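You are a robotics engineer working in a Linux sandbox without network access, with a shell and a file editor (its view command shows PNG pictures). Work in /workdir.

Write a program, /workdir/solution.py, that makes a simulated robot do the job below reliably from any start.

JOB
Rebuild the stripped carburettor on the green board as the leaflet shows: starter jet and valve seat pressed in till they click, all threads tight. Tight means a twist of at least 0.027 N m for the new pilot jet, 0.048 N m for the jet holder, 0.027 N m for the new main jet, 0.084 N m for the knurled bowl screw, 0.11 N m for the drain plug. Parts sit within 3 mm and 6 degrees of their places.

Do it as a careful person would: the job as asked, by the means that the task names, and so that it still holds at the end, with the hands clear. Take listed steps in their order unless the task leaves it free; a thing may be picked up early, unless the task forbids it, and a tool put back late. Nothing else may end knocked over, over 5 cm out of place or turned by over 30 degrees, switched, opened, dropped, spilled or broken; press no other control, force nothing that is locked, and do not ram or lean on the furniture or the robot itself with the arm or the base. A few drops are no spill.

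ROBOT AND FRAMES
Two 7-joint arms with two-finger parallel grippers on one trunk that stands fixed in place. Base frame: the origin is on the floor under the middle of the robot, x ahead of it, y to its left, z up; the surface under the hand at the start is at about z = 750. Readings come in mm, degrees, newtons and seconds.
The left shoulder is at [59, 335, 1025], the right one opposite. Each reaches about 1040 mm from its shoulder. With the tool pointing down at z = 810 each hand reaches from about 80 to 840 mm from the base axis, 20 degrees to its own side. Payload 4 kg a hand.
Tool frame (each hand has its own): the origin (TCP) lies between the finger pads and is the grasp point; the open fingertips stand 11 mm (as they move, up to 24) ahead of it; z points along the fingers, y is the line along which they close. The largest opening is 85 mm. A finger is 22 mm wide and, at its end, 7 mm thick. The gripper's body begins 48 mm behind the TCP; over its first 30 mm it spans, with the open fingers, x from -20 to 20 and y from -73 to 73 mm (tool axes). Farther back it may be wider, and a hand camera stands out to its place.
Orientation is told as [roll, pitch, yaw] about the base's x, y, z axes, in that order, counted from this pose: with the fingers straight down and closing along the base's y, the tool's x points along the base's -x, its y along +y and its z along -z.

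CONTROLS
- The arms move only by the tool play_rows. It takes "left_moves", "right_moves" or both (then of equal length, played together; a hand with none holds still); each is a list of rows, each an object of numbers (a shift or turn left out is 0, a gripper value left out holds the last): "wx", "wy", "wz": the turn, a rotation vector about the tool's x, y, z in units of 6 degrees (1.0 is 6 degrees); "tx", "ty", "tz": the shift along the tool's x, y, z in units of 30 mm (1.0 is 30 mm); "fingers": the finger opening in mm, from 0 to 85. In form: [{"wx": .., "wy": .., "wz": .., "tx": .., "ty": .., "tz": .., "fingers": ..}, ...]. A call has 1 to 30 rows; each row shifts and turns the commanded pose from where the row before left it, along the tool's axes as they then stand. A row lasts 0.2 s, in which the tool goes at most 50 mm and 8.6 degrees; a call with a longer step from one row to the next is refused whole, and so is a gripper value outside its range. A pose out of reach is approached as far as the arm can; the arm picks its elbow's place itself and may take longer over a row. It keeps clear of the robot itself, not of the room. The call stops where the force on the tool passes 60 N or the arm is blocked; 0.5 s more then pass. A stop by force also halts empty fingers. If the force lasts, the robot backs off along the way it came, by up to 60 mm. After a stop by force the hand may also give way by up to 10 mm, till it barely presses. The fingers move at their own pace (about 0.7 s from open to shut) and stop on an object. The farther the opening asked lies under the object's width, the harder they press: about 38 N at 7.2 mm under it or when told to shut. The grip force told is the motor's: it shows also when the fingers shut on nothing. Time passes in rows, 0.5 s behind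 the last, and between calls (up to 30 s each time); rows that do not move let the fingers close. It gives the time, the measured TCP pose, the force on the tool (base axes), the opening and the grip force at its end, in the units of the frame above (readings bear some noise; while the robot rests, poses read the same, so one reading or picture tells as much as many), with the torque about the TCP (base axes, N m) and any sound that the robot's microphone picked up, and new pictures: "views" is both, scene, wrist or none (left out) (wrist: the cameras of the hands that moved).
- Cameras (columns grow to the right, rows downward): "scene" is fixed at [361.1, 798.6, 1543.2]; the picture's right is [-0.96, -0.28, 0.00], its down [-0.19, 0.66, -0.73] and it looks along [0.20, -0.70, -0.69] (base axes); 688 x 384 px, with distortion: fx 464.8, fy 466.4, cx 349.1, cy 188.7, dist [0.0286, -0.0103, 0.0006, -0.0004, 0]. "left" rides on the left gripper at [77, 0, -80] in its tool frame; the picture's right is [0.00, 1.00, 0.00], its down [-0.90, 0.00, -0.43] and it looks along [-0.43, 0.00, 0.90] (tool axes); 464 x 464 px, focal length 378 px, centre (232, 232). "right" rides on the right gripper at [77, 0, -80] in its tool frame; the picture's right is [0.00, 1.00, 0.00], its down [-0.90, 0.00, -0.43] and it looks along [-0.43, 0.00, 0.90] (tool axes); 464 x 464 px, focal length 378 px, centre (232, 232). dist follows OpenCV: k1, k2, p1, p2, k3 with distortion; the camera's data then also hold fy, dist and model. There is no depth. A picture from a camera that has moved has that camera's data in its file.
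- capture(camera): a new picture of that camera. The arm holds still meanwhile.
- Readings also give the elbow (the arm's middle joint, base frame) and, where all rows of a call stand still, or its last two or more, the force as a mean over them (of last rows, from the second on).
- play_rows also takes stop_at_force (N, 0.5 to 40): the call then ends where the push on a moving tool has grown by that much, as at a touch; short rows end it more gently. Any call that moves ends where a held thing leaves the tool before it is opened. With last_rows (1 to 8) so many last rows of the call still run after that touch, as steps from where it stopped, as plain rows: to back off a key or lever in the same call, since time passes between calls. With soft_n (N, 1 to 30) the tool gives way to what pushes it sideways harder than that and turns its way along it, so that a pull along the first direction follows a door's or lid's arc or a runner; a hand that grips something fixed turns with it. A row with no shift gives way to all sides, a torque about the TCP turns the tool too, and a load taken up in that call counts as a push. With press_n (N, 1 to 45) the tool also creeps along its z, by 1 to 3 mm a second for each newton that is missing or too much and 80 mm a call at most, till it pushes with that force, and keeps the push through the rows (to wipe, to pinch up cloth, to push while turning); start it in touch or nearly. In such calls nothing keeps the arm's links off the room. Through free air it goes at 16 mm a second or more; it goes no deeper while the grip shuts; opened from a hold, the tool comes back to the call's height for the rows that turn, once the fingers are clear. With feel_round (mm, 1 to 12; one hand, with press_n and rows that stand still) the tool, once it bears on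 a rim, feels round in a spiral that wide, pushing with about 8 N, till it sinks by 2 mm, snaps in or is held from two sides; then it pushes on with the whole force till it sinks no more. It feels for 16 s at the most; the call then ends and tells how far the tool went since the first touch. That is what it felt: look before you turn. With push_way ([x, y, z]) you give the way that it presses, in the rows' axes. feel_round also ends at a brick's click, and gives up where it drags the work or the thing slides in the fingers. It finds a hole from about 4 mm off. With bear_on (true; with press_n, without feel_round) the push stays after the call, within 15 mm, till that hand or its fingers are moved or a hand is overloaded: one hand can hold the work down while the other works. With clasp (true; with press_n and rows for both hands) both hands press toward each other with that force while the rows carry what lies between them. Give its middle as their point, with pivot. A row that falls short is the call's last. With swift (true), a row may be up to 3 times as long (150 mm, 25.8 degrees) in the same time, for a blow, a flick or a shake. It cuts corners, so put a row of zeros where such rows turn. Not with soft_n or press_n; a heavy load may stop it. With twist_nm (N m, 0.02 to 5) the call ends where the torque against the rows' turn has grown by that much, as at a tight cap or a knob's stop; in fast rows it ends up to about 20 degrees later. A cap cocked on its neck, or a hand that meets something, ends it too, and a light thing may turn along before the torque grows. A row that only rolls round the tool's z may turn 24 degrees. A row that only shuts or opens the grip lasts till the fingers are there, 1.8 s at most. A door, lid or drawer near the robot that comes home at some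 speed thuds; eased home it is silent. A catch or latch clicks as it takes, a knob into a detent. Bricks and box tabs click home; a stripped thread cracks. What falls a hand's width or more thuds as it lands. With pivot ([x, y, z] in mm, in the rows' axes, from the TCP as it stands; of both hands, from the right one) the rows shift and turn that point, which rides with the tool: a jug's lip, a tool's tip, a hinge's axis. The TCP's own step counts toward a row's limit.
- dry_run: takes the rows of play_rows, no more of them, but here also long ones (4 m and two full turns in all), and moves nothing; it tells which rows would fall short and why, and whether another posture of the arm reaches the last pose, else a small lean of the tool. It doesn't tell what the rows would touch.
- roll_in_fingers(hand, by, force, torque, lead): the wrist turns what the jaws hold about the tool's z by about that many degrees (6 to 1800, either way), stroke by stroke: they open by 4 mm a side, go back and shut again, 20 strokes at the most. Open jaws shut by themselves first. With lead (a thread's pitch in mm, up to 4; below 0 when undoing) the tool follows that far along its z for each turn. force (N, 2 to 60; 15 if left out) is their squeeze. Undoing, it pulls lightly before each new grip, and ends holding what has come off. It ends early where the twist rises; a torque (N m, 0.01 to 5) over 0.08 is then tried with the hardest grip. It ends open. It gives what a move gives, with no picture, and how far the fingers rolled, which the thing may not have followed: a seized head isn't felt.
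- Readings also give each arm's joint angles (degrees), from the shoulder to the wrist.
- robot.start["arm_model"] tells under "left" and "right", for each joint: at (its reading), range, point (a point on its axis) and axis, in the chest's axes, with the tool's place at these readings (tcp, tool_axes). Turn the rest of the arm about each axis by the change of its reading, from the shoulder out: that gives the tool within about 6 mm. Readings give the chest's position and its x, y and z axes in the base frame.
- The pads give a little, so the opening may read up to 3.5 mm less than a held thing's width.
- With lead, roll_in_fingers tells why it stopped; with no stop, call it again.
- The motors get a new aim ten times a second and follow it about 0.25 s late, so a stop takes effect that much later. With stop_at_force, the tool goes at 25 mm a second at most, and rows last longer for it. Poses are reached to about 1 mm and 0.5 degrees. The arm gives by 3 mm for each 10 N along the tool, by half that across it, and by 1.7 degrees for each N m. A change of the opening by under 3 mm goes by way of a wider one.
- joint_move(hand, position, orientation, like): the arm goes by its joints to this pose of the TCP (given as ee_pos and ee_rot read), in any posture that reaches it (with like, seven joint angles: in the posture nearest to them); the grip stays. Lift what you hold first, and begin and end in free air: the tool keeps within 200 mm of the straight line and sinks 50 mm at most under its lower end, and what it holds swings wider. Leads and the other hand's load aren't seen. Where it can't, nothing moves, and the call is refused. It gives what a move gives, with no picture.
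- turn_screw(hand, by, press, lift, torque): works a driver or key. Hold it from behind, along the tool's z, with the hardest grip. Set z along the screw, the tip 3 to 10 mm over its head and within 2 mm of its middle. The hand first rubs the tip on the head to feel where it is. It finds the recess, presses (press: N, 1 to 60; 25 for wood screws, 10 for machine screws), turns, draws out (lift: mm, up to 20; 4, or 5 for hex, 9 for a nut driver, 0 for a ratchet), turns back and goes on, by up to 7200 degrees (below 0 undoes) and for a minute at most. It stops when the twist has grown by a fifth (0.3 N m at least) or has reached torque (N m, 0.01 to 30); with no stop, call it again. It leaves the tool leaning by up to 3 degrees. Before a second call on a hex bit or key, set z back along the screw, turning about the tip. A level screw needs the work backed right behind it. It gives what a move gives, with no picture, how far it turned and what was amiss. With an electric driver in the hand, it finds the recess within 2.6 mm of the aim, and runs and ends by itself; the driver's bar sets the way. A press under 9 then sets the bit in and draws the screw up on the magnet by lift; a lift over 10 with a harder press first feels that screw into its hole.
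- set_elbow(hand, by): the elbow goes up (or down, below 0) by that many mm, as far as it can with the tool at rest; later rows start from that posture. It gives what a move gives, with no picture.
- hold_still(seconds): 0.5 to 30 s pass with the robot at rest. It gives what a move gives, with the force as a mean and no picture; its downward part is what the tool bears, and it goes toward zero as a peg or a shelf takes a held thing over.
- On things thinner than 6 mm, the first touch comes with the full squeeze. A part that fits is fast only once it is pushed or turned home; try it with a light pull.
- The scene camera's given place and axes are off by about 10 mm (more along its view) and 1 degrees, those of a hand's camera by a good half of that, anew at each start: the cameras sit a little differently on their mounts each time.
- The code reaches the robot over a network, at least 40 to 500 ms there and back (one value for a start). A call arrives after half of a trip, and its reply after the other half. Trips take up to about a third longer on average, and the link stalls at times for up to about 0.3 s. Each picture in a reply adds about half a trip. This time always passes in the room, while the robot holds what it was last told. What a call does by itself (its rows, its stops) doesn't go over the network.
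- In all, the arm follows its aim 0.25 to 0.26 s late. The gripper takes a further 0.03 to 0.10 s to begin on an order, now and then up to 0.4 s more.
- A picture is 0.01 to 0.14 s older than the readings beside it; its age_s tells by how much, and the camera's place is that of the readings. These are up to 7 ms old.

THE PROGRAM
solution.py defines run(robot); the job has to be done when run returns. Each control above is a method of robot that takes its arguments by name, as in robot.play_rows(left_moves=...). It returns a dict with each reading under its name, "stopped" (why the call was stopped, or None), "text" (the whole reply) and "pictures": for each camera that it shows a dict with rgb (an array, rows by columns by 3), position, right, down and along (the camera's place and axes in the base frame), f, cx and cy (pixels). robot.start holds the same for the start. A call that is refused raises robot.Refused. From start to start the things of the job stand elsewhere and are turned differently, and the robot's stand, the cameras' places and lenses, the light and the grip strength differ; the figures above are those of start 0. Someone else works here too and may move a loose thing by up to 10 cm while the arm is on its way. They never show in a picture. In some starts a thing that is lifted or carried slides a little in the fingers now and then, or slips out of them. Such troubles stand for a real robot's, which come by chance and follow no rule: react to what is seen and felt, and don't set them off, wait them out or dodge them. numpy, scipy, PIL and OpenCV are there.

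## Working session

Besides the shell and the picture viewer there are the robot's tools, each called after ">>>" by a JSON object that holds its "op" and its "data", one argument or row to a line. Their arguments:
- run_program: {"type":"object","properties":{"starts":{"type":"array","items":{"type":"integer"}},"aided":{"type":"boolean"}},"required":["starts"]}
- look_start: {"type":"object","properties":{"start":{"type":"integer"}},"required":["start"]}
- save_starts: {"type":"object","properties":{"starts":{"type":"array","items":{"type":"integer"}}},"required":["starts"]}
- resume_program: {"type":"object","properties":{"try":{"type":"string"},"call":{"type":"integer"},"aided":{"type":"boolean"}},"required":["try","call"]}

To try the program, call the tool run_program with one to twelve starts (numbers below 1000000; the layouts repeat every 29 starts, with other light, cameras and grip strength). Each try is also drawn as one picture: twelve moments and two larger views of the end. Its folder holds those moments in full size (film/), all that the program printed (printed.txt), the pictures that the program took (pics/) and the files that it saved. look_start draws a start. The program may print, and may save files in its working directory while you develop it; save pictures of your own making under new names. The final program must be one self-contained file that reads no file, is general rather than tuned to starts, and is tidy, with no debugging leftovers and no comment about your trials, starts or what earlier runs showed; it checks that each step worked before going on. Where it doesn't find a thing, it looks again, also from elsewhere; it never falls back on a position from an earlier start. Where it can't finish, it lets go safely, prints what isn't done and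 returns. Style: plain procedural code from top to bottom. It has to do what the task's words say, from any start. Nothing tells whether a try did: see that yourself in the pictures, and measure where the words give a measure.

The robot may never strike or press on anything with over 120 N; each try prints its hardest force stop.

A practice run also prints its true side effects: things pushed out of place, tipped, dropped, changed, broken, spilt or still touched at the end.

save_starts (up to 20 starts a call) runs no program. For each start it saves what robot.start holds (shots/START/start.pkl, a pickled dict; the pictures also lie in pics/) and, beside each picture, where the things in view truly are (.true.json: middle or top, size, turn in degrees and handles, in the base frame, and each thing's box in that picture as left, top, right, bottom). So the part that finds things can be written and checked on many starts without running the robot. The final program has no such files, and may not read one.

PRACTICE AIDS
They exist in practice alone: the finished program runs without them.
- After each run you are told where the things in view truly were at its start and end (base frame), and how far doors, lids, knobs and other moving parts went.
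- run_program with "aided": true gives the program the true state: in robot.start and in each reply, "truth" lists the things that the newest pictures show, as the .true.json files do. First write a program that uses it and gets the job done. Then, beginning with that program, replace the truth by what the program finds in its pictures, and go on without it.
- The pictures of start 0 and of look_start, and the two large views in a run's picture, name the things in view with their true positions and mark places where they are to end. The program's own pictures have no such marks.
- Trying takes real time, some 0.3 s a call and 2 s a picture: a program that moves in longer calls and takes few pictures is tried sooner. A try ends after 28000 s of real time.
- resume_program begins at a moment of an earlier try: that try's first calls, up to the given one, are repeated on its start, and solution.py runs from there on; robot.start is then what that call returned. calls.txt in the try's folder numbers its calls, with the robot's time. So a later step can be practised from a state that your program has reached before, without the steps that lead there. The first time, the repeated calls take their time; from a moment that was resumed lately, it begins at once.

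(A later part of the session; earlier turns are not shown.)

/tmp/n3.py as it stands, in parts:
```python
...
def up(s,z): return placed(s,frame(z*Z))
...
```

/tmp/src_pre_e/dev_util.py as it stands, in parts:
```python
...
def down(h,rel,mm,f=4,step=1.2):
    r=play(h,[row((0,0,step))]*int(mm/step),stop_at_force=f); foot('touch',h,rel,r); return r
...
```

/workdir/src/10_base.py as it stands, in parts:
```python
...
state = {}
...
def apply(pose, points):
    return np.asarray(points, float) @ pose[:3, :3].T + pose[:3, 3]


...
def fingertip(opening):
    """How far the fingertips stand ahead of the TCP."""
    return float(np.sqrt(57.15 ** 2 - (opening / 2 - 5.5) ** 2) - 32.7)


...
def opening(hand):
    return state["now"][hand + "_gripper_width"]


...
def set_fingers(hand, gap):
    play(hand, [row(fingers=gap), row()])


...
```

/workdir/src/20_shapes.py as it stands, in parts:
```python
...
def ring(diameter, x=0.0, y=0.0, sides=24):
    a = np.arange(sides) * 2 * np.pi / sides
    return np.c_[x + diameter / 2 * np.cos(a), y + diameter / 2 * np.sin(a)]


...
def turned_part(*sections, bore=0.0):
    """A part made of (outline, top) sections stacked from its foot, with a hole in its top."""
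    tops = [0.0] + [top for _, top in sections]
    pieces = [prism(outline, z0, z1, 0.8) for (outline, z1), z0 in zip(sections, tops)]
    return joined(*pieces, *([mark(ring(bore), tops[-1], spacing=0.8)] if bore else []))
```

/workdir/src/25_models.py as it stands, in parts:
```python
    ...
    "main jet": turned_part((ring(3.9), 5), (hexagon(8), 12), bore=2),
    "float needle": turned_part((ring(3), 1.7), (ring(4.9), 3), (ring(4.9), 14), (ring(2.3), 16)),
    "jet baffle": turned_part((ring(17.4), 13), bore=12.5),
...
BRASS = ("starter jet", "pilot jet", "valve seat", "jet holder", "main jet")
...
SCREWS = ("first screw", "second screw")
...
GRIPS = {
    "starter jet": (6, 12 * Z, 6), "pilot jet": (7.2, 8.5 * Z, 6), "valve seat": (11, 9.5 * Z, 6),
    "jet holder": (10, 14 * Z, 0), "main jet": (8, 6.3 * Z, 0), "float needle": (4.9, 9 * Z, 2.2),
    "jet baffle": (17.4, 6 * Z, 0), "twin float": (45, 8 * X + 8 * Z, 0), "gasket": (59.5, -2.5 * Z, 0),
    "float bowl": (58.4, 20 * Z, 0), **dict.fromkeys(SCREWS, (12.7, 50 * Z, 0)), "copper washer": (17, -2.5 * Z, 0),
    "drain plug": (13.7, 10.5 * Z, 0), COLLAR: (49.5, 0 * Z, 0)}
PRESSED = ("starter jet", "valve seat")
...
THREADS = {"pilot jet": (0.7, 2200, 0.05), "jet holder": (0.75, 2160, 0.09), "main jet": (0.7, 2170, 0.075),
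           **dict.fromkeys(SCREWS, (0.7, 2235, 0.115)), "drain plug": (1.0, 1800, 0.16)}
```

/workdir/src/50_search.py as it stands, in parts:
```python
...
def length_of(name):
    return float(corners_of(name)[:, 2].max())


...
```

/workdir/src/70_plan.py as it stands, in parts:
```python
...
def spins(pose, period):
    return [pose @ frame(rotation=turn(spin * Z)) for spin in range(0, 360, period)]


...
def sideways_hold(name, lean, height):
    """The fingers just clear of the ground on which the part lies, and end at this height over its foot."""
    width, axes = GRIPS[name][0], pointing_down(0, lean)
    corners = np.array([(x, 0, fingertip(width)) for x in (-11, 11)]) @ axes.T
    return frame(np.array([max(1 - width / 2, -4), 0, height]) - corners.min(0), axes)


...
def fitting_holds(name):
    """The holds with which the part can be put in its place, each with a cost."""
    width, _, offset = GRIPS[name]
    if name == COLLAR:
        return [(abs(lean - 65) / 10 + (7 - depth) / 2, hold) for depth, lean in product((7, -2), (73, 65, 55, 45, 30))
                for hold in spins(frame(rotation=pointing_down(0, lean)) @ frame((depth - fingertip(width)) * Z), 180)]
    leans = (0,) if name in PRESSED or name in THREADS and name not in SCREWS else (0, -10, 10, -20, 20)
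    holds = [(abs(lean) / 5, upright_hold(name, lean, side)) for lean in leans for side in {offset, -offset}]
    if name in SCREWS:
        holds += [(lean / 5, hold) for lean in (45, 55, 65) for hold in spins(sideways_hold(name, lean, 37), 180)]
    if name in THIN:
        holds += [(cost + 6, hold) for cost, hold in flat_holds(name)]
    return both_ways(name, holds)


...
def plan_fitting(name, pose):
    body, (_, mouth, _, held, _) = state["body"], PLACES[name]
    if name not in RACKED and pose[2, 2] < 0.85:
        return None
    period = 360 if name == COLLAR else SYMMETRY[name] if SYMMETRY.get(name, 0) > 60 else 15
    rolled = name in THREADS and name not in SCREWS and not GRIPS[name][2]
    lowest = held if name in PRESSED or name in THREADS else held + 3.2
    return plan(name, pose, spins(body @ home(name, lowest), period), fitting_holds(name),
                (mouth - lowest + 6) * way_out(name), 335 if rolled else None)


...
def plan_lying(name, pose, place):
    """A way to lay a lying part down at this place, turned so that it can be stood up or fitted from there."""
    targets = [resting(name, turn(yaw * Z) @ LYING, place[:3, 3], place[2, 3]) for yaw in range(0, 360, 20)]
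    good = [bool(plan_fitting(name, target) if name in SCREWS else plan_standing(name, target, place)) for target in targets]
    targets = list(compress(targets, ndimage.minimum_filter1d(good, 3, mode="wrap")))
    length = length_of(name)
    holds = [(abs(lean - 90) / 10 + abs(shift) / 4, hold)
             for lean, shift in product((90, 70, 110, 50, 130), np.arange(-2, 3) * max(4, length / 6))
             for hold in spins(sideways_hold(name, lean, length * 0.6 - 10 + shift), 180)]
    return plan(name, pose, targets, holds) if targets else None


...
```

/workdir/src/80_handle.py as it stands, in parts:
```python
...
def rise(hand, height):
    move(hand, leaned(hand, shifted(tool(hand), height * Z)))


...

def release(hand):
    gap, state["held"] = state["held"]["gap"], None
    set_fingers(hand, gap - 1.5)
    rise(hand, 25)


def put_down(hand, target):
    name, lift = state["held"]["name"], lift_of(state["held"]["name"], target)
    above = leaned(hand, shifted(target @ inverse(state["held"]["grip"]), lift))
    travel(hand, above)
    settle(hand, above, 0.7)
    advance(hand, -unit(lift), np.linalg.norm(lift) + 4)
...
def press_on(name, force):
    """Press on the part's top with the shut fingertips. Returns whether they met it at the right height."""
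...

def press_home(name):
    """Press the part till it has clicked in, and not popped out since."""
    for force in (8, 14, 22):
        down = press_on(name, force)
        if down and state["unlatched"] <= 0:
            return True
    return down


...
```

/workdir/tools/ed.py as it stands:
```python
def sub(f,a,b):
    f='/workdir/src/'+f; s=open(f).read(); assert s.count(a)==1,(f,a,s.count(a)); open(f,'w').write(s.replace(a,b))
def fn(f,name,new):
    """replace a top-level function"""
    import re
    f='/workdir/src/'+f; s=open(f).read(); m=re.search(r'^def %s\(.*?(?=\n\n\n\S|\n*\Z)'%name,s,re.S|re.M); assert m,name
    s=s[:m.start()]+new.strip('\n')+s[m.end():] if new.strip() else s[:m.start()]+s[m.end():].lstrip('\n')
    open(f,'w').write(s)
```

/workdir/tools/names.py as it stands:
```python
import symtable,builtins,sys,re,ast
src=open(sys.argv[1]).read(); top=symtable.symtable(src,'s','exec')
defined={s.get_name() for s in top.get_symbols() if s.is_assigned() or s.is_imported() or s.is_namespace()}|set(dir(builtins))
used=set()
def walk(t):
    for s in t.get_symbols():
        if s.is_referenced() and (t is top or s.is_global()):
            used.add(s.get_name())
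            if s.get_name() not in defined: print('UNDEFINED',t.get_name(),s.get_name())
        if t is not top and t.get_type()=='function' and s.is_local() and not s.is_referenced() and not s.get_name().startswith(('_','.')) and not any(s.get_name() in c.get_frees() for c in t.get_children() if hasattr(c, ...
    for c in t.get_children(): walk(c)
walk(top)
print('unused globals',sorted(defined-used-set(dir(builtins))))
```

```bash
cd /workdir && export OMP_NUM_THREADS=1 OPENBLAS_NUM_THREADS=1 && cat > /tmp/e.py <<'EOF'
exec(open('/workdir/tools/ed.py').read())
sub('25_models.py','turned_part((ring(3), 1.7), (ring(4.9), 3), (ring(4.9), 14), (ring(2.3), 16))','turned_part((ring(3.3), 2.2), (ring(4.9), 14), (ring(2.4), 16))')
sub('70_plan.py','''    leans = (0,) if name in PRESSED or name in THREADS and name not in SCREWS else (0, -10, 10, -20, 20)
''','''    leans = (0,) if name in (*BRASS, "drain plug") else (0, -10, 10) if name == "float needle" else (0, -10, 10, -20, 20)
''')
sub('70_plan.py','lowest = held if name in PRESSED or name in THREADS else held + 3.2','lowest = held if name in (*PRESSED, *THREADS, "float needle") else held + 3.2')
sub('70_plan.py','''    length = length_of(name)
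    holds = [(abs(lean - 90) / 10 + abs(shift) / 4, hold)
             for lean, shift in product((90, 70, 110, 50, 130), np.arange(-2, 3) * max(4, length / 6))
             for hold in spins(sideways_hold(name, lean, length * 0.6 - 10 + shift), 180)]
''','''    length, holds = length_of(name), []
    for lean, shift in product((90, 70, 110, 50, 130), np.arange(-2, 3) * max(4, length / 6)):
        hold = sideways_hold(name, lean, length * 0.6 - 10 + shift)
        height, _, along = apply(hold, [(x, 0, fingertip(GRIPS[name][0])) for x in range(-11, 12)]).T
        if ((height < -1.2) & (along > 0.2 * length) & (along < 0.85 * length)).any():
            holds += [(abs(lean - 90) / 10 + abs(shift) / 4, spun) for spun in spins(hold, 180)]
''')
fn('80_handle.py','release','''
def release(hand):
    """Open the fingers and take them up. If something hems them in, they open a little higher."""
    gap, shut, state["held"] = state["held"]["gap"], opening(hand), None
    set_fingers(hand, gap - 1.5)
    for _ in range(5):
        if opening(hand) < shut + 1.5:
            rise(hand, 2)
            set_fingers(hand, gap + 2)
    rise(hand, 25)
''')
fn('80_handle.py','press_home','''
def press_home(name):
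    """Press the part, harder each time, till it is down."""
    return any(press_on(name, force) for force in (8, 14, 22))
''')
EOF
python3 /tmp/e.py && cat /tmp/q.py && cat /tmp/mc.py
```

```text
exec(open('/tmp/p.py').read().split("if __name__")[0])
def do(n,g,r):
    g['pose']=r['target']
    if -.9<g['pose'][2,2]<-.3: g['pose']=resting(n,turn(heading(g['pose'][:3,2])*Z)@turn(90*Y),g['pose'][:3,3],762)
    else: g['pose']=resting(n,g['pose'][:3,:3],centre(n,g['pose']),grounded(centre(n,g['pose']))[2])
    return '[%s%.0f %.0f>%.0f]'%(r['hand'][0].upper(),r['cost'],angle_between(r['pick'][:3,2],-Z),angle_between((r['target']@inverse(r['grip']))[:3,2],-Z))
for l in eval(sys.argv[1]):
    T=setup(l); out=[]; t0=time.time()
    if not workable(state['body'],4) or crowded(state['body']):
        way,bl=plan_body_move()
        if way is None: out.append('NO-BODY-MOVE')
        else:
            for n in bl:
                g=likeliest(state['guesses'])[n]; r=plan_relay(n,g['pose'],way); out.append('clear '+n+(do(n,g,r) if r else 'FAILED'))
            g=way[-1]
            out.append('move %s %.0f (%.0fs)'%(g[:2,3]-state['body'][:2,3],wrap(yaw_of(g)-yaw_of(state['body'])),time.time()-t0)); state['body']=g
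    for n in PLACES:
        g=likeliest(state['guesses']).get(n); s=''
        for k in range(4):
            p=plan_fitting(n,g['pose'])
            if p: break
            r=plan_relay(n,g['pose'])
            if not r: break
            s+=do(n,g,r)
        if s or not p or p['cost']>7: out.append('%s:%s%s'%(n.replace('float ','').replace('jet ','')[:3],s,'%s%.1f'%(p['hand'][0],p['cost']) if p else '-----'))
        state['guesses']=[x for x in state['guesses'] if x['name']!=n]; state['fitted'][n]=home(n)
    print(l,' '.join(out),'%.0fs'%(time.time()-t0),flush=True)
# Monte Carlo: a part is dropped somewhere; is there a way on?
exec(open('/tmp/q.py').read().split("for l in eval")[0])
rng=np.random.default_rng(int(sys.argv[2])); names=list(PLACES); bad=0; tot=0
for l in eval(sys.argv[1]):
    T=setup(l)
    if not workable(state['body'],4) or crowded(state['body']):
        way,bl=plan_body_move()
        for n in bl:
            g=likeliest(state['guesses'])[n]; do(n,g,plan_relay(n,g['pose'],way))
        state['body']=way[-1]
    for n in PLACES:
        g=likeliest(state['guesses']).get(n)
        if n not in (*LARGE,*THIN) and rng.random()<.5:
            for _ in range(100):
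                s=rng.uniform(0,1); spot=centre(n,g['pose'])*(1-s)+s*state['body'][:3,3]+rng.normal(0,25,3); spot[2]=790
                R=turn(rng.uniform(0,360)*Z)@(lying(n) if (n in SCREWS or rng.random()<.6) and n!=COLLAR else np.eye(3))
                fl=floors_near(spot,1,solids_at(STAND,state['body'])); p=resting(n,R,spot,fl[-1])
                if min(separation(so,obstacles(n)) for so in solids_at(SHAPES[n],shifted(p,.6*Z)))>.3: break
            g['pose']=p; s=''; t0=time.time()
            for k in range(6):
                q=plan_fitting(n,g['pose'])
                if q: break
                r=plan_relay(n,g['pose'])
                if not r: break
                s+=do(n,g,r)+('P%.0f'%r['gap'] if r['gap']!=open_width(n) else '')
            tot+=1; bad+=not q
            (not q or 'P' in s) and print(l,n,'T%.0f'%angle_between(p[:3,2],Z),s,'ok' if q else 'NO WAY at body %s board %s'%(apply(inverse(state['body']),centre(n,p)).round(),apply(inverse(state['board']),centre(n,p)).round()),'%.0fs'%(time.time()-t0),flush=True)
        state['guesses']=[x for x in state['guesses'] if x['name']!=n]; state['fitted'][n]=home(n)
print(bad,tot)
```

```bash
cd /workdir && export OMP_NUM_THREADS=1 OPENBLAS_NUM_THREADS=1 && (timeout 570 python3 /tmp/q.py "range(0,29,2)" > /tmp/o1.txt 2>&1 & timeout 570 python3 /tmp/q.py "range(1,29,2)" > /tmp/o2.txt 2>&1; wait); cat /tmp/o1.txt /tmp/o2.txt | sort -n | cut -c1-260
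```

```text
0  5s
1 val:l7.9 nee:[R7 0>0]r6.2 21s
2 move [-20. -50.] 0 (1s) 7s
3 clear float bowl[R3 0>0] move [-30. -10.] 0 (6s) 12s
4 clear valve seat[R2 0>0] move [-70. -20.] -60 (4s) 9s
5 move [-80. -80.] 60 (3s) nee:[L5 0>0]l6.4 twi:l8.3 24s
6 nee:[L5 0>0]l6.1 19s
7 move [-60. -20.] 0 (0s) 5s
8 move [-40.  10.] 0 (0s) mai:[L5 0>0]r2.9 8s
9 move [-30.  30.] 30 (1s) pil:[R7 58>30]r3.0 val:l7.4 mai:[L6 2>55][R10 40>50]r3.1 nee:l7.8 14s
10 move [-50. -20.] 0 (0s) dra:[L6 0>0]l2.4 9s
11 clear main jet[L3 0>0] move [-30. -10.] 0 (3s) pil:[L5 15>15]l3.9 14s
12  5s
13 clear drain plug[L2 0>0] move [-50. -20.] 0 (6s) pil:[L8 61>30]r3.0 val:[L2 0>0]r6.3 mai:[L5 0>0]r3.2 nee:l10.7 26s
14 move [0. 0.] -45 (0s) sta:[L5 0>0]l3.2 nee:[L6 0>0]r6.1 twi:[L3 22>0]r2.6 31s
15 move [-40. -10.] 0 (0s) pil:[L5 15>15]r3.1 hol:[L2 0>0]r2.4 mai:[L3 0>0]r2.9 nee:[L5 15>15]r6.4 twi:[L4 0>0]r5.9 24s
16 move [ 0. 20.] -15 (1s) 7s
17 clear float bowl[R3 0>0] move [ 10. -80.] -30 (3s) nee:l7.6 gas:r8.6 8s
18 move [0. 0.] -15 (0s) hol:[L15 14>20][L6 60>30]l2.4 15s
19 pil:[L10 62>30]r2.8 mai:[L6 15>15]l2.8 nee:l7.9 13s
20 nee:r8.4 6s
21 move [-10.   0.] -60 (2s) nee:r11.8 6s
22 clear float bowl[R3 0>0] move [-140.  -30.] 0 (3s) mai:[R9 15>15]r3.4 dra:[L5 15>15]l2.5 20s
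23 move [-20.  10.] 15 (0s) val:l7.4 5s
24 move [0. 0.] 30 (0s) val:[R9 16>20][L9 60>30]r6.2 19s
25 move [0. 0.] -15 (0s) 6s
26 move [-70. -10.] -90 (2s) val:l7.0 8s
27 nee:[L6 0>0]r5.9 18s
28 val:[L7 54>30]l6.4 10s
```

```bash
cd /workdir && export OMP_NUM_THREADS=1 OPENBLAS_NUM_THREADS=1 && ./mk && python3 tools/names.py solution.py; timeout 500 python3 tools/mock.py "[0]" | tail -5; ./mk dev_log
```

```text
unused local lowest_tip opening
unused local move fingers
unused local begin chest
unused local mark normal
unused local mark spacing
unused local rounded_box low
unused local rounded_box high
unused local rounded_box eighth
unused local rounded_box normals
unused local finger_blocks tip
unused local finger_blocks half
unused local sights moved
unused local finger_sights view
unused local finger_sights mount
unused local finger_sights gap
unused local sights pose
unused local sights mounts
unused local peaks level
unused local ways_to_rest edge_way
unused local showing others
unused local colour_at points
unused local colour_merit others
unused local colour_merit toward
unused local recognise radius
unused local recognise step
unused local recognise blur
unused local search wanted
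unused local search sure
unused local search near
unused local body_from_survey shape
unused local body_from_survey near
unused local assembly apart_from
unused local loose_solids apart_from
unused local survey inset
unused local survey yaw
unused local look_closely distance
unused local look_closely solids
unused local look_closely azimuth
unused local look_closely present
unused local look_closely farther
unused local look_closely lean
unused local forget name
unused local forget pose
unused local inspect toppled
unused local spins pose
unused local both_ways name
unused local fitting_holds width
unused local fitting_holds offset
unused local ways_between name
unused local ways_between grip
unused local ways_between cost
unused local ways_between details
unused local plan_toppling place
unused local plan_lying place
unused local plan_plucking place
unused local plan_body_move left
unused local plan_body_move spin
unused local carry_body hold
unused local press_on top
unused local press_on solids
unused local fit_at_place final
unused globals ['rounded_box', 'run']
0 starter  True 28s; pilot je True 201s; valve se True 28s; jet hold True 81s; main jet True 79s; float ne True 20s; jet baff True 20s; twin flo True 23s; gasket True 27s; float bo True 26s; first sc True 88s; second s True 87s; copper w True 26s; drain pl True 75s; intake c True 23s calls 371 t 839 cpu 9
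```

>>> {"op": "run_program", "data": {
  "starts": [445,446,447,448,449,450,451,452,453,454],
  "aided": false
}}

```text
start 445: the program ran to its end; ended at 1738 s after 909 calls; force stops 0; side effects: none; picture: runs/034_start445/film.png
truly, at the start (base frame, mm): stripped carburettor body middle [665.0, 56.0, 830.0], turned -90.0 degrees; twin float middle [708.0, 351.0, 774.0], turned 32.0 degrees; jet baffle middle [605.0, 154.0, 768.0], turned 88.0 degrees; bowl gasket middle [705.0, -80.0, 772.0], turned -90.0 degrees; washed float bowl middle [563.0, -89.0, 786.0], turned 38.0 degrees; copper washer middle [655.0, -162.0, 772.0], turned -90.0 degrees; intake collar middle [571.0, -185.0, 787.0], turned 180.0 degrees; new pilot jet middle [534.0, 32.0, 769.0], turned -116.0 degrees; starter jet middle [732.0, 213.0, 772.0], turned 155.0 degrees; float valve seat middle [722.0, 175.0, 769.0], turned -75.0 degrees; jet holder middle [610.0, 296.0, 771.0], turned 42.0 degrees; new main jet middle [531.0, 282.0, 768.0], turned -16.0 degrees; drain plug middle [503.0, -195.0, 759.0], turned -90.0 degrees; knurled bowl screw middle [725.0, -162.0, 793.0], turned -90.0 degrees; knurled bowl screw middle [725.0, -207.0, 793.0], turned -90.0 degrees; green job board middle [640.0, 60.0, 780.0], turned -90.0 degrees
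truly, at the end (base frame, mm): stripped carburettor body middle [619.0, 40.0, 830.0], turned -90.0 degrees; bowl gasket middle [619.0, 45.0, 867.0], turned -90.0 degrees; washed float bowl middle [619.0, 44.0, 891.0], turned 90.0 degrees; copper washer middle [619.0, 45.0, 915.0], turned -45.0 degrees; intake collar middle [619.0, -16.0, 839.0], turned -180.0 degrees; drain plug middle [619.0, 44.0, 917.0], turned 167.0 degrees; knurled bowl screw middle [619.0, -2.0, 891.0], turned -138.0 degrees; knurled bowl screw middle [619.0, 90.0, 891.0], turned -118.0 degrees
truly, parts that move: fuel tap lever turns from 0 (shut) to 90 (open) degrees: 0 at the start, 0 to 0 on the way, 0 at the end
1738 The carburettor is rebuilt.

start 446: the program ran to its end; ended at 1948 s after 913 calls; force stops 0; side effects: none; picture: runs/034_start446/film.png
truly, at the start (base frame, mm): stripped carburettor body middle [665.0, 6.0, 830.0], turned -90.0 degrees; float needle middle [619.0, 266.0, 770.0], turned -117.0 degrees; twin float middle [520.0, 35.0, 774.0], turned 76.0 degrees; jet baffle middle [638.0, 134.0, 768.0], turned 28.0 degrees; bowl gasket middle [705.0, -130.0, 772.0], turned -90.0 degrees; washed float bowl middle [578.0, -145.0, 786.0], turned 70.0 degrees; copper washer middle [655.0, -212.0, 772.0], turned -90.0 degrees; intake collar middle [571.0, -235.0, 787.0], turned 180.0 degrees; new pilot jet middle [740.0, 79.0, 769.0], turned -27.0 degrees; starter jet middle [574.0, 86.0, 772.0], turned -145.0 degrees; float valve seat middle [706.0, 120.0, 769.0], turned -92.0 degrees; jet holder middle [543.0, 233.0, 771.0], turned 82.0 degrees; new main jet middle [589.0, 49.0, 768.0], turned 11.0 degrees; drain plug middle [518.0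, -314.0, 759.0], turned 46.0 degrees; knurled bowl screw middle [725.0, -212.0, 793.0], turned -90.0 degrees; knurled bowl screw middle [725.0, -257.0, 793.0], turned -90.0 degrees
truly, at the end (base frame, mm): stripped carburettor body middle [639.0, -2.0, 830.0], turned -90.0 degrees; bowl gasket middle [639.0, 2.0, 867.0], turned -90.0 degrees; washed float bowl middle [639.0, 2.0, 891.0], turned 90.0 degrees; knurled bowl screw middle [639.0, -44.0, 891.0], turned -141.0 degrees; knurled bowl screw middle [639.0, 48.0, 891.0], turned -116.0 degrees
truly, parts that move: fuel tap lever turns from 0 (shut) to 90 (open) degrees: 0 at the start, 0 to 0 on the way, 0 at the end
1289 Trouble with the float bowl: stopped in row 1 (right hand): the held thing left the tool; the commanded pose is now the measured one.
1948 The carburettor is rebuilt.

start 447: the program ran to its end; ended at 1432 s after 796 calls; force stops 0; side effects: none; picture: runs/034_start447/film.png
truly, at the start (base frame, mm): stripped carburettor body middle [615.0, 6.0, 830.0], turned -90.0 degrees; twin float middle [641.0, 359.0, 762.0], turned -40.0 degrees; jet baffle middle [452.0, 166.0, 756.0], turned 96.0 degrees; bowl gasket middle [655.0, -130.0, 772.0], turned -90.0 degrees; washed float bowl middle [558.0, -131.0, 786.0], turned -90.0 degrees; copper washer middle [605.0, -212.0, 772.0], turned -90.0 degrees; intake collar middle [521.0, -235.0, 787.0], turned 180.0 degrees; new pilot jet middle [435.0, 92.0, 757.0], turned 106.0 degrees; starter jet middle [661.0, 204.0, 772.0], turned 105.0 degrees; float valve seat middle [518.0, 306.0, 769.0], turned -139.0 degrees; jet holder middle [495.0, 81.0, 771.0], turned -115.0 degrees; new main jet middle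 [484.0, -120.0, 768.0], turned -107.0 degrees; drain plug middle [626.0, -340.0, 759.0], turned 61.0 degrees; knurled bowl screw middle [675.0, -212.0, 793.0], turned -90.0 degrees; knurled bowl screw middle [675.0, -257.0, 793.0], turned -90.0 degrees; green job board middle [590.0, 10.0, 780.0], turned -90.0 degrees
truly, at the end (base frame, mm): stripped carburettor body middle [615.0, 6.0, 830.0], turned -90.0 degrees; twin float middle [614.0, 11.0, 883.0], turned -90.0 degrees; jet baffle middle [615.0, 6.0, 888.0], turned 157.0 degrees; bowl gasket middle [615.0, 11.0, 867.0], turned 90.0 degrees; washed float bowl middle [615.0, 10.0, 891.0], turned -90.0 degrees; intake collar middle [615.0, -50.0, 839.0], turned 179.0 degrees; new pilot jet middle [615.0, -12.0, 875.0], turned 171.0 degrees; starter jet middle [596.0, 32.0, 878.0], turned 151.0 degrees; float valve seat middle [615.0, 25.0, 878.0], turned 176.0 degrees; jet holder middle [615.0, 5.0, 884.0], turned 60.0 degrees; new main jet middle [615.0, 5.0, 894.0], turned 61.0 degrees; drain plug middle [615.0, 10.0, 917.0], turned 148.0 degrees; knurled bowl screw middle [615.0, -36.0, 891.0], turned -143.0 degrees; knurled bowl screw middle [615.0, 56.0, 891.0], turned -111.0 degrees
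truly, parts that move: fuel tap lever turns from 0 (shut) to 90 (open) degrees: 0 at the start, 0 to 0 on the way, 0 at the end
1432 The carburettor is rebuilt.

start 448: the program ran to its end; ended at 1872 s after 1074 calls; force stops 0; side effects: none; picture: runs/034_start448/film.png
truly, at the start (base frame, mm): stripped carburettor body middle [707.0, -25.0, 830.0], turned 116.0 degrees; float needle middle [584.0, 238.0, 770.0], turned 44.0 degrees; twin float middle [741.0, 188.0, 774.0], turned 103.0 degrees; jet baffle middle [640.0, 325.0, 756.0], turned -125.0 degrees; bowl gasket middle [705.0, -180.0, 772.0], turned -90.0 degrees; washed float bowl middle [554.0, -134.0, 786.0], turned -172.0 degrees; copper washer middle [655.0, -262.0, 772.0], turned -90.0 degrees; intake collar middle [571.0, -285.0, 787.0], turned 180.0 degrees; new pilot jet middle [674.0, 274.0, 754.0], turned 180.0 degrees; starter jet middle [495.0, -16.0, 760.0], turned 87.0 degrees; float valve seat middle [633.0, 123.0, 769.0], turned 138.0 degrees; jet holder middle [612.0, 79.0, 771.0], turned 14.0 degrees; new main jet middle [662.0, 144.0, 768.0], turned 83.0 degrees; drain plug middle [586.0, -38.0, 771.0], turned -82.0 degrees; knurled bowl screw middle [725.0, -262.0, 793.0], turned -90.0 degrees; knurled bowl screw middle [725.0, -307.0, 793.0], turned -90.0 degrees
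truly, at the end (base frame, mm): stripped carburettor body middle [661.0, -43.0, 830.0], turned 118.0 degrees; bowl gasket middle [663.0, -47.0, 867.0], turned -62.0 degrees; washed float bowl middle [662.0, -46.0, 891.0], turned 118.0 degrees; copper washer middle [662.0, -47.0, 915.0], turned -77.0 degrees; intake collar middle [635.0, 7.0, 838.0], turned 28.0 degrees; drain plug middle [662.0, -46.0, 917.0], turned 89.0 degrees; knurled bowl screw middle [641.0, -6.0, 891.0], turned -128.0 degrees; knurled bowl screw middle [684.0, -87.0, 891.0], turned -132.0 degrees
1062 Trouble with the jet baffle: stopped in row 10 (left hand): the held thing left the tool; the commanded pose is now the measured one.
1820 The intake collar is not home yet.
1872 The carburettor is rebuilt.

start 449: the program ran to its end; ended at 2745 s after 1484 calls; force stops 0; side effects: none; picture: runs/034_start449/film.png
truly, at the start (base frame, mm): stripped carburettor body middle [591.0, -58.0, 830.0], turned 2.0 degrees; float needle middle [411.0, -9.0, 758.0], turned -169.0 degrees; twin float middle [542.0, 264.0, 769.0], turned -173.0 degrees; jet baffle middle [566.0, 113.0, 768.0], turned 126.0 degrees; bowl gasket middle [605.0, -180.0, 772.0], turned -90.0 degrees; washed float bowl middle [432.0, -131.0, 786.0], turned 41.0 degrees; copper washer middle [555.0, -262.0, 772.0], turned -90.0 degrees; intake collar middle [471.0, -285.0, 787.0], turned 180.0 degrees; new pilot jet middle [458.0, -8.0, 769.0], turned 141.0 degrees; starter jet middle [420.0, 265.0, 760.0], turned -117.0 degrees; float valve seat middle [557.0, 75.0, 769.0], turned 113.0 degrees; jet holder middle [510.0, 132.0, 771.0], turned -135.0 degrees; new main jet middle [563.0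, 50.0, 768.0], turned 35.0 degrees; drain plug middle [526.0, -202.0, 771.0], turned 138.0 degrees; knurled bowl screw middle [625.0, -262.0, 793.0], turned -90.0 degrees; knurled bowl screw middle [625.0, -307.0, 793.0], turned -90.0 degrees
truly, at the end (base frame, mm): stripped carburettor body middle [589.0, -60.0, 830.0], turned -43.0 degrees; twin float middle [541.0, 264.0, 769.0], turned -173.0 degrees; jet baffle middle [566.0, 113.0, 768.0], turned 126.0 degrees; bowl gasket middle [605.0, -180.0, 772.0], turned -90.0 degrees; washed float bowl middle [432.0, -131.0, 786.0], turned 41.0 degrees; copper washer middle [555.0, -262.0, 772.0], turned -90.0 degrees; intake collar middle [470.0, -285.0, 787.0], turned 180.0 degrees; starter jet middle [558.0, -56.0, 878.0], turned -130.0 degrees; float valve seat middle [575.0, -47.0, 878.0], turned 26.0 degrees; drain plug middle [526.0, -202.0, 771.0], turned 138.0 degrees; knurled bowl screw middle [625.0, -262.0, 793.0], turned -90.0 degrees; knurled bowl screw middle [625.0, -307.0, 793.0], turned -90.0 degrees
truly, parts that move: fuel tap lever turns from 0 (shut) to 90 (open) degrees: 0 at the start, 0 to 0 on the way, 0 at the end
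1073 Trouble with the float needle: it was not found.
1241 Trouble with the float needle: there is no free sight of the place.
1528 Trouble with the float needle: it was not found.
1787 Trouble with the float needle: it was not found.
2006 Trouble with the float needle: there is no free sight of the place.
2276 Trouble with the float needle: it was not found.
2488 Trouble with the float needle: there is no free sight of the place.
2731 Trouble with the float needle: it was not found.
2745 Not fitted: float needle, jet baffle, twin float, gasket, float bowl, first screw, second screw, copper washer, drain plug, intake collar.

start 450: the program ran to its end; ended at 1762 s after 981 calls; force stops 0; side effects: none; picture: runs/034_start450/film.png
truly, at the start (base frame, mm): stripped carburettor body middle [715.0, -94.0, 830.0], turned -90.0 degrees; float needle middle [772.0, 90.0, 770.0], turned 71.0 degrees; twin float middle [682.0, 259.0, 762.0], turned -15.0 degrees; jet baffle middle [549.0, 124.0, 756.0], turned 44.0 degrees; bowl gasket middle [755.0, -230.0, 772.0], turned -90.0 degrees; washed float bowl middle [658.0, -231.0, 786.0], turned -90.0 degrees; copper washer middle [705.0, -312.0, 772.0], turned -90.0 degrees; intake collar middle [621.0, -335.0, 787.0], turned 180.0 degrees; new pilot jet middle [744.0, 19.0, 769.0], turned -119.0 degrees; starter jet middle [591.0, 129.0, 772.0], turned 20.0 degrees; float valve seat middle [584.0, 14.0, 769.0], turned 60.0 degrees; jet holder middle [668.0, 49.0, 771.0], turned -59.0 degrees; new main jet middle [596.0, -110.0, 768.0], turned 14.0 degrees; drain plug middle [645.0, -417.0, 759.0], turned 93.0 degrees; knurled bowl screw middle [775.0, -312.0, 793.0], turned -90.0 degrees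; knurled bowl screw middle [775.0, -357.0, 793.0], turned -90.0 degrees
truly, at the end (base frame, mm): stripped carburettor body middle [675.0, -105.0, 830.0], turned -90.0 degrees; bowl gasket middle [675.0, -101.0, 867.0], turned -90.0 degrees; washed float bowl middle [676.0, -101.0, 891.0], turned -90.0 degrees; intake collar middle [675.0, -162.0, 839.0], turned -178.0 degrees; drain plug middle [676.0, -101.0, 917.0], turned -33.0 degrees; knurled bowl screw middle [675.0, -147.0, 891.0], turned -115.0 degrees; knurled bowl screw middle [675.0, -55.0, 891.0], turned -131.0 degrees
truly, parts that move: fuel tap lever turns from 0 (shut) to 90 (open) degrees: 0 at the start, 0 to 0 on the way, 0 at the end
1762 The carburettor is rebuilt.

start 451: the program ran to its end; ended at 1527 s after 806 calls; force stops 0; side effects: none; picture: runs/034_start451/film.png
truly, at the start (base frame, mm): stripped carburettor body middle [482.0, -97.0, 830.0], turned -161.0 degrees; float needle middle [426.0, -4.0, 770.0], turned 173.0 degrees; twin float middle [615.0, 332.0, 768.0], turned -177.0 degrees; jet baffle middle [543.0, 393.0, 756.0], turned 45.0 degrees; bowl gasket middle [605.0, -130.0, 772.0], turned -90.0 degrees; washed float bowl middle [461.0, -326.0, 781.0], turned -87.0 degrees; copper washer middle [555.0, -212.0, 772.0], turned -90.0 degrees; intake collar middle [471.0, -235.0, 787.0], turned 180.0 degrees; new pilot jet middle [389.0, 196.0, 757.0], turned -29.0 degrees; starter jet middle [620.0, -65.0, 772.0], turned 117.0 degrees; float valve seat middle [501.0, 299.0, 769.0], turned -145.0 degrees; jet holder middle [426.0, 102.0, 771.0], turned 101.0 degrees; new main jet middle [625.0, -28.0, 768.0], turned 20.0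 degrees; drain plug middle [554.0, 46.0, 771.0], turned -122.0 degrees; knurled bowl screw middle [625.0, -212.0, 793.0], turned -90.0 degrees; knurled bowl screw middle [625.0, -257.0, 793.0], turned -90.0 degrees
truly, at the end (base frame, mm): stripped carburettor body middle [481.0, -75.0, 830.0], turned -176.0 degrees; twin float middle [486.0, -76.0, 883.0], turned -176.0 degrees; jet baffle middle [481.0, -76.0, 888.0], turned 34.0 degrees; bowl gasket middle [485.0, -75.0, 867.0], turned -176.0 degrees; washed float bowl middle [485.0, -75.0, 891.0], turned 4.0 degrees; intake collar middle [425.0, -79.0, 839.0], turned -86.0 degrees; new pilot jet middle [463.0, -76.0, 875.0], turned 20.0 degrees; starter jet middle [506.0, -55.0, 878.0], turned 46.0 degrees; float valve seat middle [500.0, -74.0, 878.0], turned -127.0 degrees; jet holder middle [480.0, -75.0, 884.0], turned -11.0 degrees; new main jet middle [480.0, -75.0, 894.0], turned 169.0 degrees; drain plug middle [485.0, -75.0, 917.0], turned 29.0 degrees; knurled bowl screw middle [439.0, -78.0, 891.0], turned -141.0 degrees; gas lighter middle [749.0, -768.0, 884.0], turned -86.0 degrees; carburettor leaflet middle [780.0, 380.0, 883.0], turned -90.0 degrees
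truly, parts that move: fuel tap lever turns from 0 (shut) to 90 (open) degrees: 0 at the start, 0 to 0 on the way, 0 at the end
1527 The carburettor is rebuilt.

start 452: the program ran to its end; ended at 1651 s after 930 calls; force stops 0; side effects: none; picture: runs/034_start452/film.png
truly, at the start (base frame, mm): stripped carburettor body middle [613.0, 110.0, 830.0], turned -27.0 degrees; twin float middle [666.0, 381.0, 774.0], turned 0.0 degrees; jet baffle middle [720.0, 84.0, 768.0], turned 118.0 degrees; bowl gasket middle [742.0, -47.0, 772.0], turned -91.0 degrees; washed float bowl middle [571.0, -41.0, 786.0], turned 112.0 degrees; copper washer middle [691.0, -128.0, 772.0], turned -91.0 degrees; intake collar middle [607.0, -150.0, 787.0], turned 179.0 degrees; new pilot jet middle [762.0, 433.0, 757.0], turned 29.0 degrees; starter jet middle [749.0, 211.0, 772.0], turned -68.0 degrees; float valve seat middle [663.0, 211.0, 769.0], turned -48.0 degrees; jet holder middle [719.0, 238.0, 771.0], turned -76.0 degrees; new main jet middle [570.0, 370.0, 768.0], turned 137.0 degrees; drain plug middle [615.0, -199.0, 771.0], turned 154.0 degrees; knurled bowl screw middle [761.0, -129.0, 793.0], turned -91.0 degrees; knurled bowl screw middle [760.0, -174.0, 793.0], turned -91.0 degrees
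truly, at the end (base frame, mm): stripped carburettor body middle [623.0, 38.0, 830.0], turned -57.0 degrees; twin float middle [621.0, 43.0, 883.0], turned -57.0 degrees; jet baffle middle [624.0, 37.0, 888.0], turned 72.0 degrees; bowl gasket middle [621.0, 42.0, 867.0], turned -56.0 degrees; washed float bowl middle [622.0, 42.0, 891.0], turned 123.0 degrees; copper washer middle [621.0, 41.0, 915.0], turned -103.0 degrees; intake collar middle [654.0, -8.0, 839.0], turned -146.0 degrees; new pilot jet middle [633.0, 23.0, 875.0], turned 110.0 degrees; starter jet middle [593.0, 50.0, 878.0], turned 10.0 degrees; float valve seat middle [613.0, 54.0, 878.0], turned -74.0 degrees; jet holder middle [624.0, 38.0, 884.0], turned 63.0 degrees; new main jet middle [624.0, 38.0, 894.0], turned -118.0 degrees; drain plug middle [622.0, 42.0, 917.0], turned 34.0 degrees; knurled bowl screw middle [646.0, 3.0, 891.0], turned -170.0 degrees; knurled bowl screw middle [596.0, 80.0, 891.0], turned -106.0 degrees
truly, parts that move: fuel tap lever turns from 0 (shut) to 90 (open) degrees: 0 at the start, 0 to 0 on the way, 0 at the end
1651 The carburettor is rebuilt.

start 453: the program ran to its end; ended at 1150 s after 476 calls; force stops 0; side effects: none; picture: runs/034_start453/film.png
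truly, at the start (base frame, mm): stripped carburettor body middle [529.0, 68.0, 830.0], turned -151.0 degrees; float needle middle [573.0, 380.0, 758.0], turned -171.0 degrees; twin float middle [457.0, -70.0, 774.0], turned -24.0 degrees; jet baffle middle [569.0, 175.0, 768.0], turned -20.0 degrees; bowl gasket middle [642.0, -87.0, 772.0], turned -90.0 degrees; washed float bowl middle [545.0, -89.0, 786.0], turned -90.0 degrees; copper washer middle [592.0, -169.0, 772.0], turned -90.0 degrees; intake collar middle [508.0, -193.0, 787.0], turned -180.0 degrees; new pilot jet middle [663.0, 46.0, 769.0], turned -6.0 degrees; starter jet middle [639.0, 95.0, 772.0], turned 8.0 degrees; float valve seat middle [664.0, 119.0, 769.0], turned 156.0 degrees; jet holder middle [659.0, 399.0, 755.0], turned 174.0 degrees; new main jet middle [485.0, 227.0, 768.0], turned -146.0 degrees; drain plug middle [512.0, -243.0, 771.0], turned -108.0 degrees; knurled bowl screw middle [662.0, -169.0, 793.0], turned -90.0 degrees; knurled bowl screw middle [663.0, -214.0, 793.0], turned -90.0 degrees
truly, at the end (base frame, mm): stripped carburettor body middle [530.0, 69.0, 830.0], turned -167.0 degrees; float needle middle [573.0, 380.0, 758.0], turned -171.0 degrees; twin float middle [458.0, -70.0, 774.0], turned -24.0 degrees; jet baffle middle [569.0, 175.0, 768.0], turned -20.0 degrees; bowl gasket middle [642.0, -87.0, 772.0], turned -90.0 degrees; washed float bowl middle [545.0, -89.0, 786.0], turned -90.0 degrees; intake collar middle [508.0, -193.0, 787.0], turned -180.0 degrees; new pilot jet middle [513.0, 65.0, 875.0], turned 74.0 degrees; starter jet middle [551.0, 93.0, 878.0], turned 67.0 degrees; float valve seat middle [549.0, 73.0, 878.0], turned 109.0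 degrees; jet holder middle [529.0, 68.0, 884.0], turned 177.0 degrees; new main jet middle [529.0, 68.0, 894.0], turned 58.0 degrees; knurled bowl screw middle [663.0, -169.0, 793.0], turned -90.0 degrees; knurled bowl screw middle [663.0, -214.0, 793.0], turned -90.0 degrees
truly, parts that move: fuel tap lever turns from 0 (shut) to 90 (open) degrees: 0 at the start, 0 to 0 on the way, 0 at the end
770 Trouble with the float needle: there is no way to get at the float needle.
818 Trouble with the float needle: there is no way to get at the float needle.
862 Trouble with the float needle: there is no way to get at the float needle.
922 Trouble with the float needle: there is no way to get at the float needle.
975 Trouble with the float needle: there is no way to get at the float needle.
1021 Trouble with the float needle: there is no way to get at the float needle.
1067 Trouble with the float needle: there is no way to get at the float needle.
1111 Trouble with the float needle: there is no way to get at the float needle.
1150 Not fitted: float needle, jet baffle, twin float, gasket, float bowl, first screw, second screw, copper washer, drain plug, intake collar.

start 454: the program ran to its end; ended at 1543 s after 856 calls; force stops 0; side effects: none; picture: runs/034_start454/film.png
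truly, at the start (base frame, mm): stripped carburettor body middle [590.0, 72.0, 830.0], turned -159.0 degrees; float needle middle [563.0, 187.0, 770.0], turned -53.0 degrees; twin float middle [723.0, 131.0, 774.0], turned 75.0 degrees; jet baffle middle [547.0, 285.0, 768.0], turned -95.0 degrees; bowl gasket middle [705.0, -80.0, 772.0], turned -90.0 degrees; washed float bowl middle [674.0, -292.0, 774.0], turned 177.0 degrees; copper washer middle [655.0, -162.0, 772.0], turned -90.0 degrees; intake collar middle [571.0, -185.0, 787.0], turned 180.0 degrees; new pilot jet middle [586.0, 369.0, 754.0], turned -5.0 degrees; starter jet middle [485.0, 322.0, 760.0], turned 12.0 degrees; float valve seat middle [527.0, 339.0, 769.0], turned 134.0 degrees; jet holder middle [505.0, -76.0, 759.0], turned -9.0 degrees; new main jet middle [737.0, 77.0, 768.0], turned -142.0 degrees; drain plug middle [708.0, 49.0, 771.0], turned 1.0 degrees; knurled bowl screw middle [725.0, -162.0, 793.0], turned -90.0 degrees; knurled bowl screw middle [725.0, -207.0, 793.0], turned -90.0 degrees
truly, at the end (base frame, mm): stripped carburettor body middle [590.0, 73.0, 830.0], turned -159.0 degrees; bowl gasket middle [594.0, 74.0, 867.0], turned -159.0 degrees; washed float bowl middle [594.0, 74.0, 891.0], turned -159.0 degrees; copper washer middle [594.0, 74.0, 915.0], turned -39.0 degrees; intake collar middle [538.0, 53.0, 839.0], turned 111.0 degrees; drain plug middle [594.0, 74.0, 917.0], turned 95.0 degrees; knurled bowl screw middle [551.0, 58.0, 891.0], turned -114.0 degrees; knurled bowl screw middle [637.0, 90.0, 891.0], turned -90.0 degrees
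truly, parts that move: fuel tap lever turns from 0 (shut) to 90 (open) degrees: 0 at the start, 0 to 0 on the way, 0 at the end
1543 The carburettor is rebuilt.
```

```bash
cd /workdir; W=230 ./lg 449 | awk '$1>780 || NR<12' | head -70; W=230 ./lg 453 | awk '$1>700 || NR<12' | head -30
```

```text
== /workdir/runs/034_start449
 13.9 calibrate left [0.5 0.9 2.8 0.1 -0.2 0.3]
 36.9 calibrate right [2.1 7.1 -5. 0.5 0.5 0.3]
 49.9 survey (300,) 16
 49.9 body (([587. , -58.2, 762.8]), 2) 0.51 None
 49.9 search #18 () float bowl 0.64 [431.7 -131.2 786.]; drain plug 0.61 [525.5 -201.9 771.]; jet baffle 0.60 [566.4 113.3 768.5]; pilot jet 0.58 [457.6 -8.1 769.9]; valve seat 0.52 [557.3 74.8 768.9]; jet holder 0.49 [50
 49.9 carry body [0. 0. 0.] -45
 101.8 body #20 d [-0.9 0.1 -0.1] 0.4 m 0.71 0.71
 101.8 carried [-0.6 0.7 -0.1] 0.4
 113.0 inspect #22 starter jet -> starter jet 0.60 [420. 264.8 760.5] | true None
 122.6 TAKE starter jet left hover 0.67 cost 4.5 lean 0 u 176 grip [0. 0. 38.9] -> relay [435.1 140.4 763.]
 782.2 strokes True 230 300 274 301 301 300 300 161!(0.01) 1!(0.05) total 2168
 786.2 body #61 d [0.1 -0.1 -0.1] 0.1 m 0.71 0.71
 786.2 seen #61 main jet merit 0.55 miss [-0. -0. -0.1] tilt 0.4 yaw 41 None
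 792.4 inspect #63 float needle -> | true None
 806.1 inspect #65 float needle -> | true None
 820.5 inspect #67 float needle -> | true None
 827.4 inspect #69 float needle -> | true None
 840.6 inspect #71 float needle -> | true None
 849.1 inspect #73 float needle -> | true None
 897.7 survey (300,) 16
 897.7 search #89 (0,) float needle 0.34 [379.8 42. 757.9]
 916.7 inspect #91 float needle -> | true None
 929.5 inspect #93 float needle -> | true None
 935.0 inspect #95 float needle -> | true None
 947.4 inspect #97 float needle -> | true None
 960.9 inspect #99 float needle -> | true None
 973.1 inspect #101 float needle -> | true None
 973.1 search #101 (0,) 
 973.1 search #101 (0,) 
1034.1 survey (200,) 20
1034.1 search #121 (0,) 
1034.1 search #121 (10,) float needle 0.26 [665.8 -240.4 758.]
1072.6 inspect #123 float needle -> | true None
1072.6 search #123 (0,) 
1072.6 search #123 (0,) 
1072.6 PRINT Trouble with the float needle: it was not found.
1084.7 body #125 d [-0.2 -0.1 0.1] 0.0 m 0.73 0.71
1130.3 survey (300,) 16
1130.3 search #141 (0,) float needle 0.31 [656.6 -447.8 757.9]
1151.2 inspect #143 float needle -> | true None
1159.3 inspect #145 float needle -> | true None
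1177.5 inspect #147 float needle -> | true None
1184.3 inspect #149 float needle -> | true None
1184.3 search #149 (0,) 
1184.3 search #149 (0,) 
1240.8 survey (200,) 20
1240.8 search #169 (0,) float needle 0.33 [666.2 -239.6 758.]
1240.8 search #169 (10,) float needle 0.33 [666.2 -239.6 758.]
1240.8 PRINT Trouble with the float needle: there is no free sight of the place.
1278.8 body #171 d [-0. 0. -0.] 0.0 m 0.70 0.70
1287.8 inspect #173 float needle -> | true None
1301.3 inspect #175 float needle -> | true None
1346.1 survey (300,) 16
1346.1 search #191 (0,) float needle 0.32 [656.6 -447.8 757.9]
1365.5 inspect #193 float needle -> | true None
1374.3 inspect #195 float needle -> | true None
1392.7 inspect #197 float needle -> | true None
1404.0 inspect #199 float needle -> | true None
1411.3 inspect #201 float needle -> | true None
1424.0 inspect #203 float needle -> | true None
1424.0 search #203 (0,) 
1424.0 search #203 (0,) 
1491.2 survey (200,) 20
1491.2 search #223 (0,) float needle 0.28 [666.3 310.5 758.]
1491.2 search #223 (10,) float needle 0.28 [666.3 310.5 758.]
1527.7 inspect #225 float needle -> | true None
1527.7 search #225 (0,) 
1527.7 search #225 (0,) 
1527.7 PRINT Trouble with the float needle: it was not found.
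== /workdir/runs/034_start453
 11.9 calibrate left [2.5 -7. -1.1 0. 0.5 0.3]
 38.1 calibrate right [-2.2 -0.4 2.7 0.3 0.1 -0.1]
 50.0 survey (300,) 16
 50.0 body (([532.3, 68.8, 762.4]), -151) 0.48 None
 50.0 search #18 () jet baffle 0.76 [569.2 174.3 767.8]; valve seat 0.67 [665.2 118.3 768.9]; float bowl 0.62 [545.2 -88.4 786.1]; starter jet 0.59 [639.4 94.3 772.5]; main jet 0.57 [484.6 226.7 767.8]; twin float 0.54 [456.8 -6
 50.0 carry body [0. 0. 0.] -15
 101.5 body #20 d [-1.8 -0. -0.4] -0.1 m 0.40 0.64
 101.5 carried [1.8 0.5 -0.4] -0.1
 111.2 inspect #22 starter jet -> starter jet 0.65 [638.6 94.4 772.4]; float needle 0.31 [639.2 94.3 770.1] | true None
 117.2 TAKE starter jet left hover 0.54 cost 2.8 lean 0 u 82 grip [6. 0. 36.4] 
 752.1 strokes True 230 300 300 300 300 300 300 134!(0.03) 1!(0.09) total 2165
 756.5 body #59 d [0.1 -0.3 -0.2] -0.1 m 0.58 0.59
 756.5 seen #59 main jet merit 0.60 miss [0.2 0.2 -0.6] tilt 0.4 yaw 45 None
 769.7 inspect #61 float needle -> float needle 0.33 [707.7 -349. 758.] | true None
 769.7 PRINT Trouble with the float needle: there is no way to get at the float needle.
 810.7 body #63 d [-0.1 0.3 0.1] -0.0 m 0.63 0.63
 817.5 inspect #65 float needle -> float needle 0.34 [707.6 -349.1 758.] | true None
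 817.5 PRINT Trouble with the float needle: there is no way to get at the float needle.
 856.5 body #67 d [0.2 0.2 0.1] -0.0 m 0.58 0.58
 861.9 inspect #69 float needle -> float needle 0.32 [707.5 -349.5 758.] | true None
 861.9 PRINT Trouble with the float needle: there is no way to get at the float needle.
 903.1 body #71 d [-0.1 -0.1 0.2] 0.0 m 0.63 0.63
 908.3 inspect #73 float needle -> float needle 0.31 [707.5 -349.3 758.] | true None
 922.3 inspect #75 float needle -> jet baffle 0.40 [720.5 405.2 758.4] T93; drain plug 0.37 [718.8 412.5 758.4] T94 | true None
 922.3 PRINT Trouble with the float needle: there is no way to get at the float needle.
 961.6 body #77 d [-0.3 -0. -0.5] 0.1 m 0.62 0.62
 975.2 inspect #79 float needle -> float needle 0.32 [707.4 -349.1 758.] | true None
 975.2 PRINT Trouble with the float needle: there is no way to get at the float needle.
1016.1 body #81 d [0.3 0. 0.3] -0.1 m 0.63 0.63
```

```bash
cd /workdir && cat /tmp/s.py; cat /tmp/p.py; cat /tmp/o3.py | head -12
```

```text
exec(open('/workdir/tools/dev.py').read())
# usage: s.py START half pic:name ...
V=run_views(int(sys.argv[1])); half=int(sys.argv[2]); ims=[]
for a in sys.argv[3:]:
    i,_,n=a.partition(':'); v=at(V[int(i)]); n=n.replace('_',' ')
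    if not n: ims.append(cv2.resize(np.uint8(v['rgb'][...,::-1]*255),(480,480))); cv2.putText(ims[-1],i,(2,14),0,.45,(0,255,255)); continue
    if n=='held': c=centre(state['held']['name'],v['tool']@state['held']['grip'])
    elif n in PLACES: c=centre(n,state['body']@home(n))
    elif n[0]=='@':
        t=v['p']['truth']; t=[x for x in (t['things'] if isinstance(t,dict) else t) if n[1:] in x['name']][0]; c=np.array(t['centre'],float); print(i,t['name'],t['centre'],t['tilt'],t['yaw'])
    else: c=np.array(eval(n),float)
    ims.append(draw(v,[],c,half=half,s=240/half,text=i))
k=min(4,len(ims)); ims+=[ims[0]*0]*(-len(ims)%k)
cv2.imwrite('/tmp/a.png',np.vstack([np.hstack(ims[j:j+k]) for j in range(0,len(ims),k)]))
exec(open('/workdir/tools/data.py').read())
import pickle
def setup(l):
    V,S,T=calibrated(l); G,Bp=pickle.load(open(f'/tmp/F{l}.pkl','rb'))
    state['body']=Bp; state['guesses']=[]
    for n in [n for n in SIGHTING if n not in RACKED]:
        t=T[n]; c=np.array(t['centre'],float)
        R=sorted([g for g in G if g['name']==n and np.linalg.norm(centre(n,g['pose'])-c)<5],key=lambda g:-g['merit'])
        if R and t['tilt']>3: p=R[0]['pose']
        elif R and R[0]['pose'][2,2]>.99: p=R[0]['pose']
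        else: p=resting(n,np.eye(3),c,762 if t['foot_top_z'][0]>756 else 750)
        state['guesses'].append(dict(name=n,pose=p,merit=1))
    for n,p in RACKED.items(): state['guesses'].append(dict(name=n,pose=state['board']@p,merit=1))
    return T
if __name__=='__main__':
  for l in eval(sys.argv[1]):
    T=setup(l); out=[]; t0=time.time()
    for n in PLACES:
        g=likeliest(state['guesses']).get(n)
        p=plan_fitting(n,g['pose']) if g else None
        out.append('%s:%s'%(n.replace('float ','').replace('jet ','')[:3],'%s%.1f'%(p['hand'][0],p['cost']) if p else '-----'))
        state['guesses']=[x for x in state['guesses'] if x['name']!=n]; state['fitted'][n]=home(n)
    print(l,' '.join(out),'%.0fs'%(time.time()-t0),flush=True)
exec(open('/workdir/tools/dev.py').read())
def gl(G): return '; '.join('%s %.2f %s T%.0f'%(g['name'],g['merit'],centre(g['name'],g['pose']),angle_between(g['pose'][:3,2],Z)) for g in sorted(G,key=lambda g:-g['merit'])[:4])
def test(s,a,b,n,around,levels=(0,10)):
    V=run_views(s); vs=V[a:b+1]; at(vs[-1]); state['guesses']=[g for g in state['guesses'] if g['name']!=n]; t0=time.time()
    for lv in levels: search(vs,[n],fixtures(),lv,np.array(around,float))
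    print(s,a,b,gl(g for g in state['guesses'] if g['name']==n),'%.0fs'%(time.time()-t0),flush=True)
if __name__=='__main__':
    test(320,178,193,'drain plug',[620,-180,900]); test(320,198,213,'drain plug',[620,-180,900])
    test(333,95,110,'float needle',[420,-30,900])
    test(347,163,178,'copper washer',[560,-250,800]); test(347,213,228,'copper washer',[560,-250,800])
```

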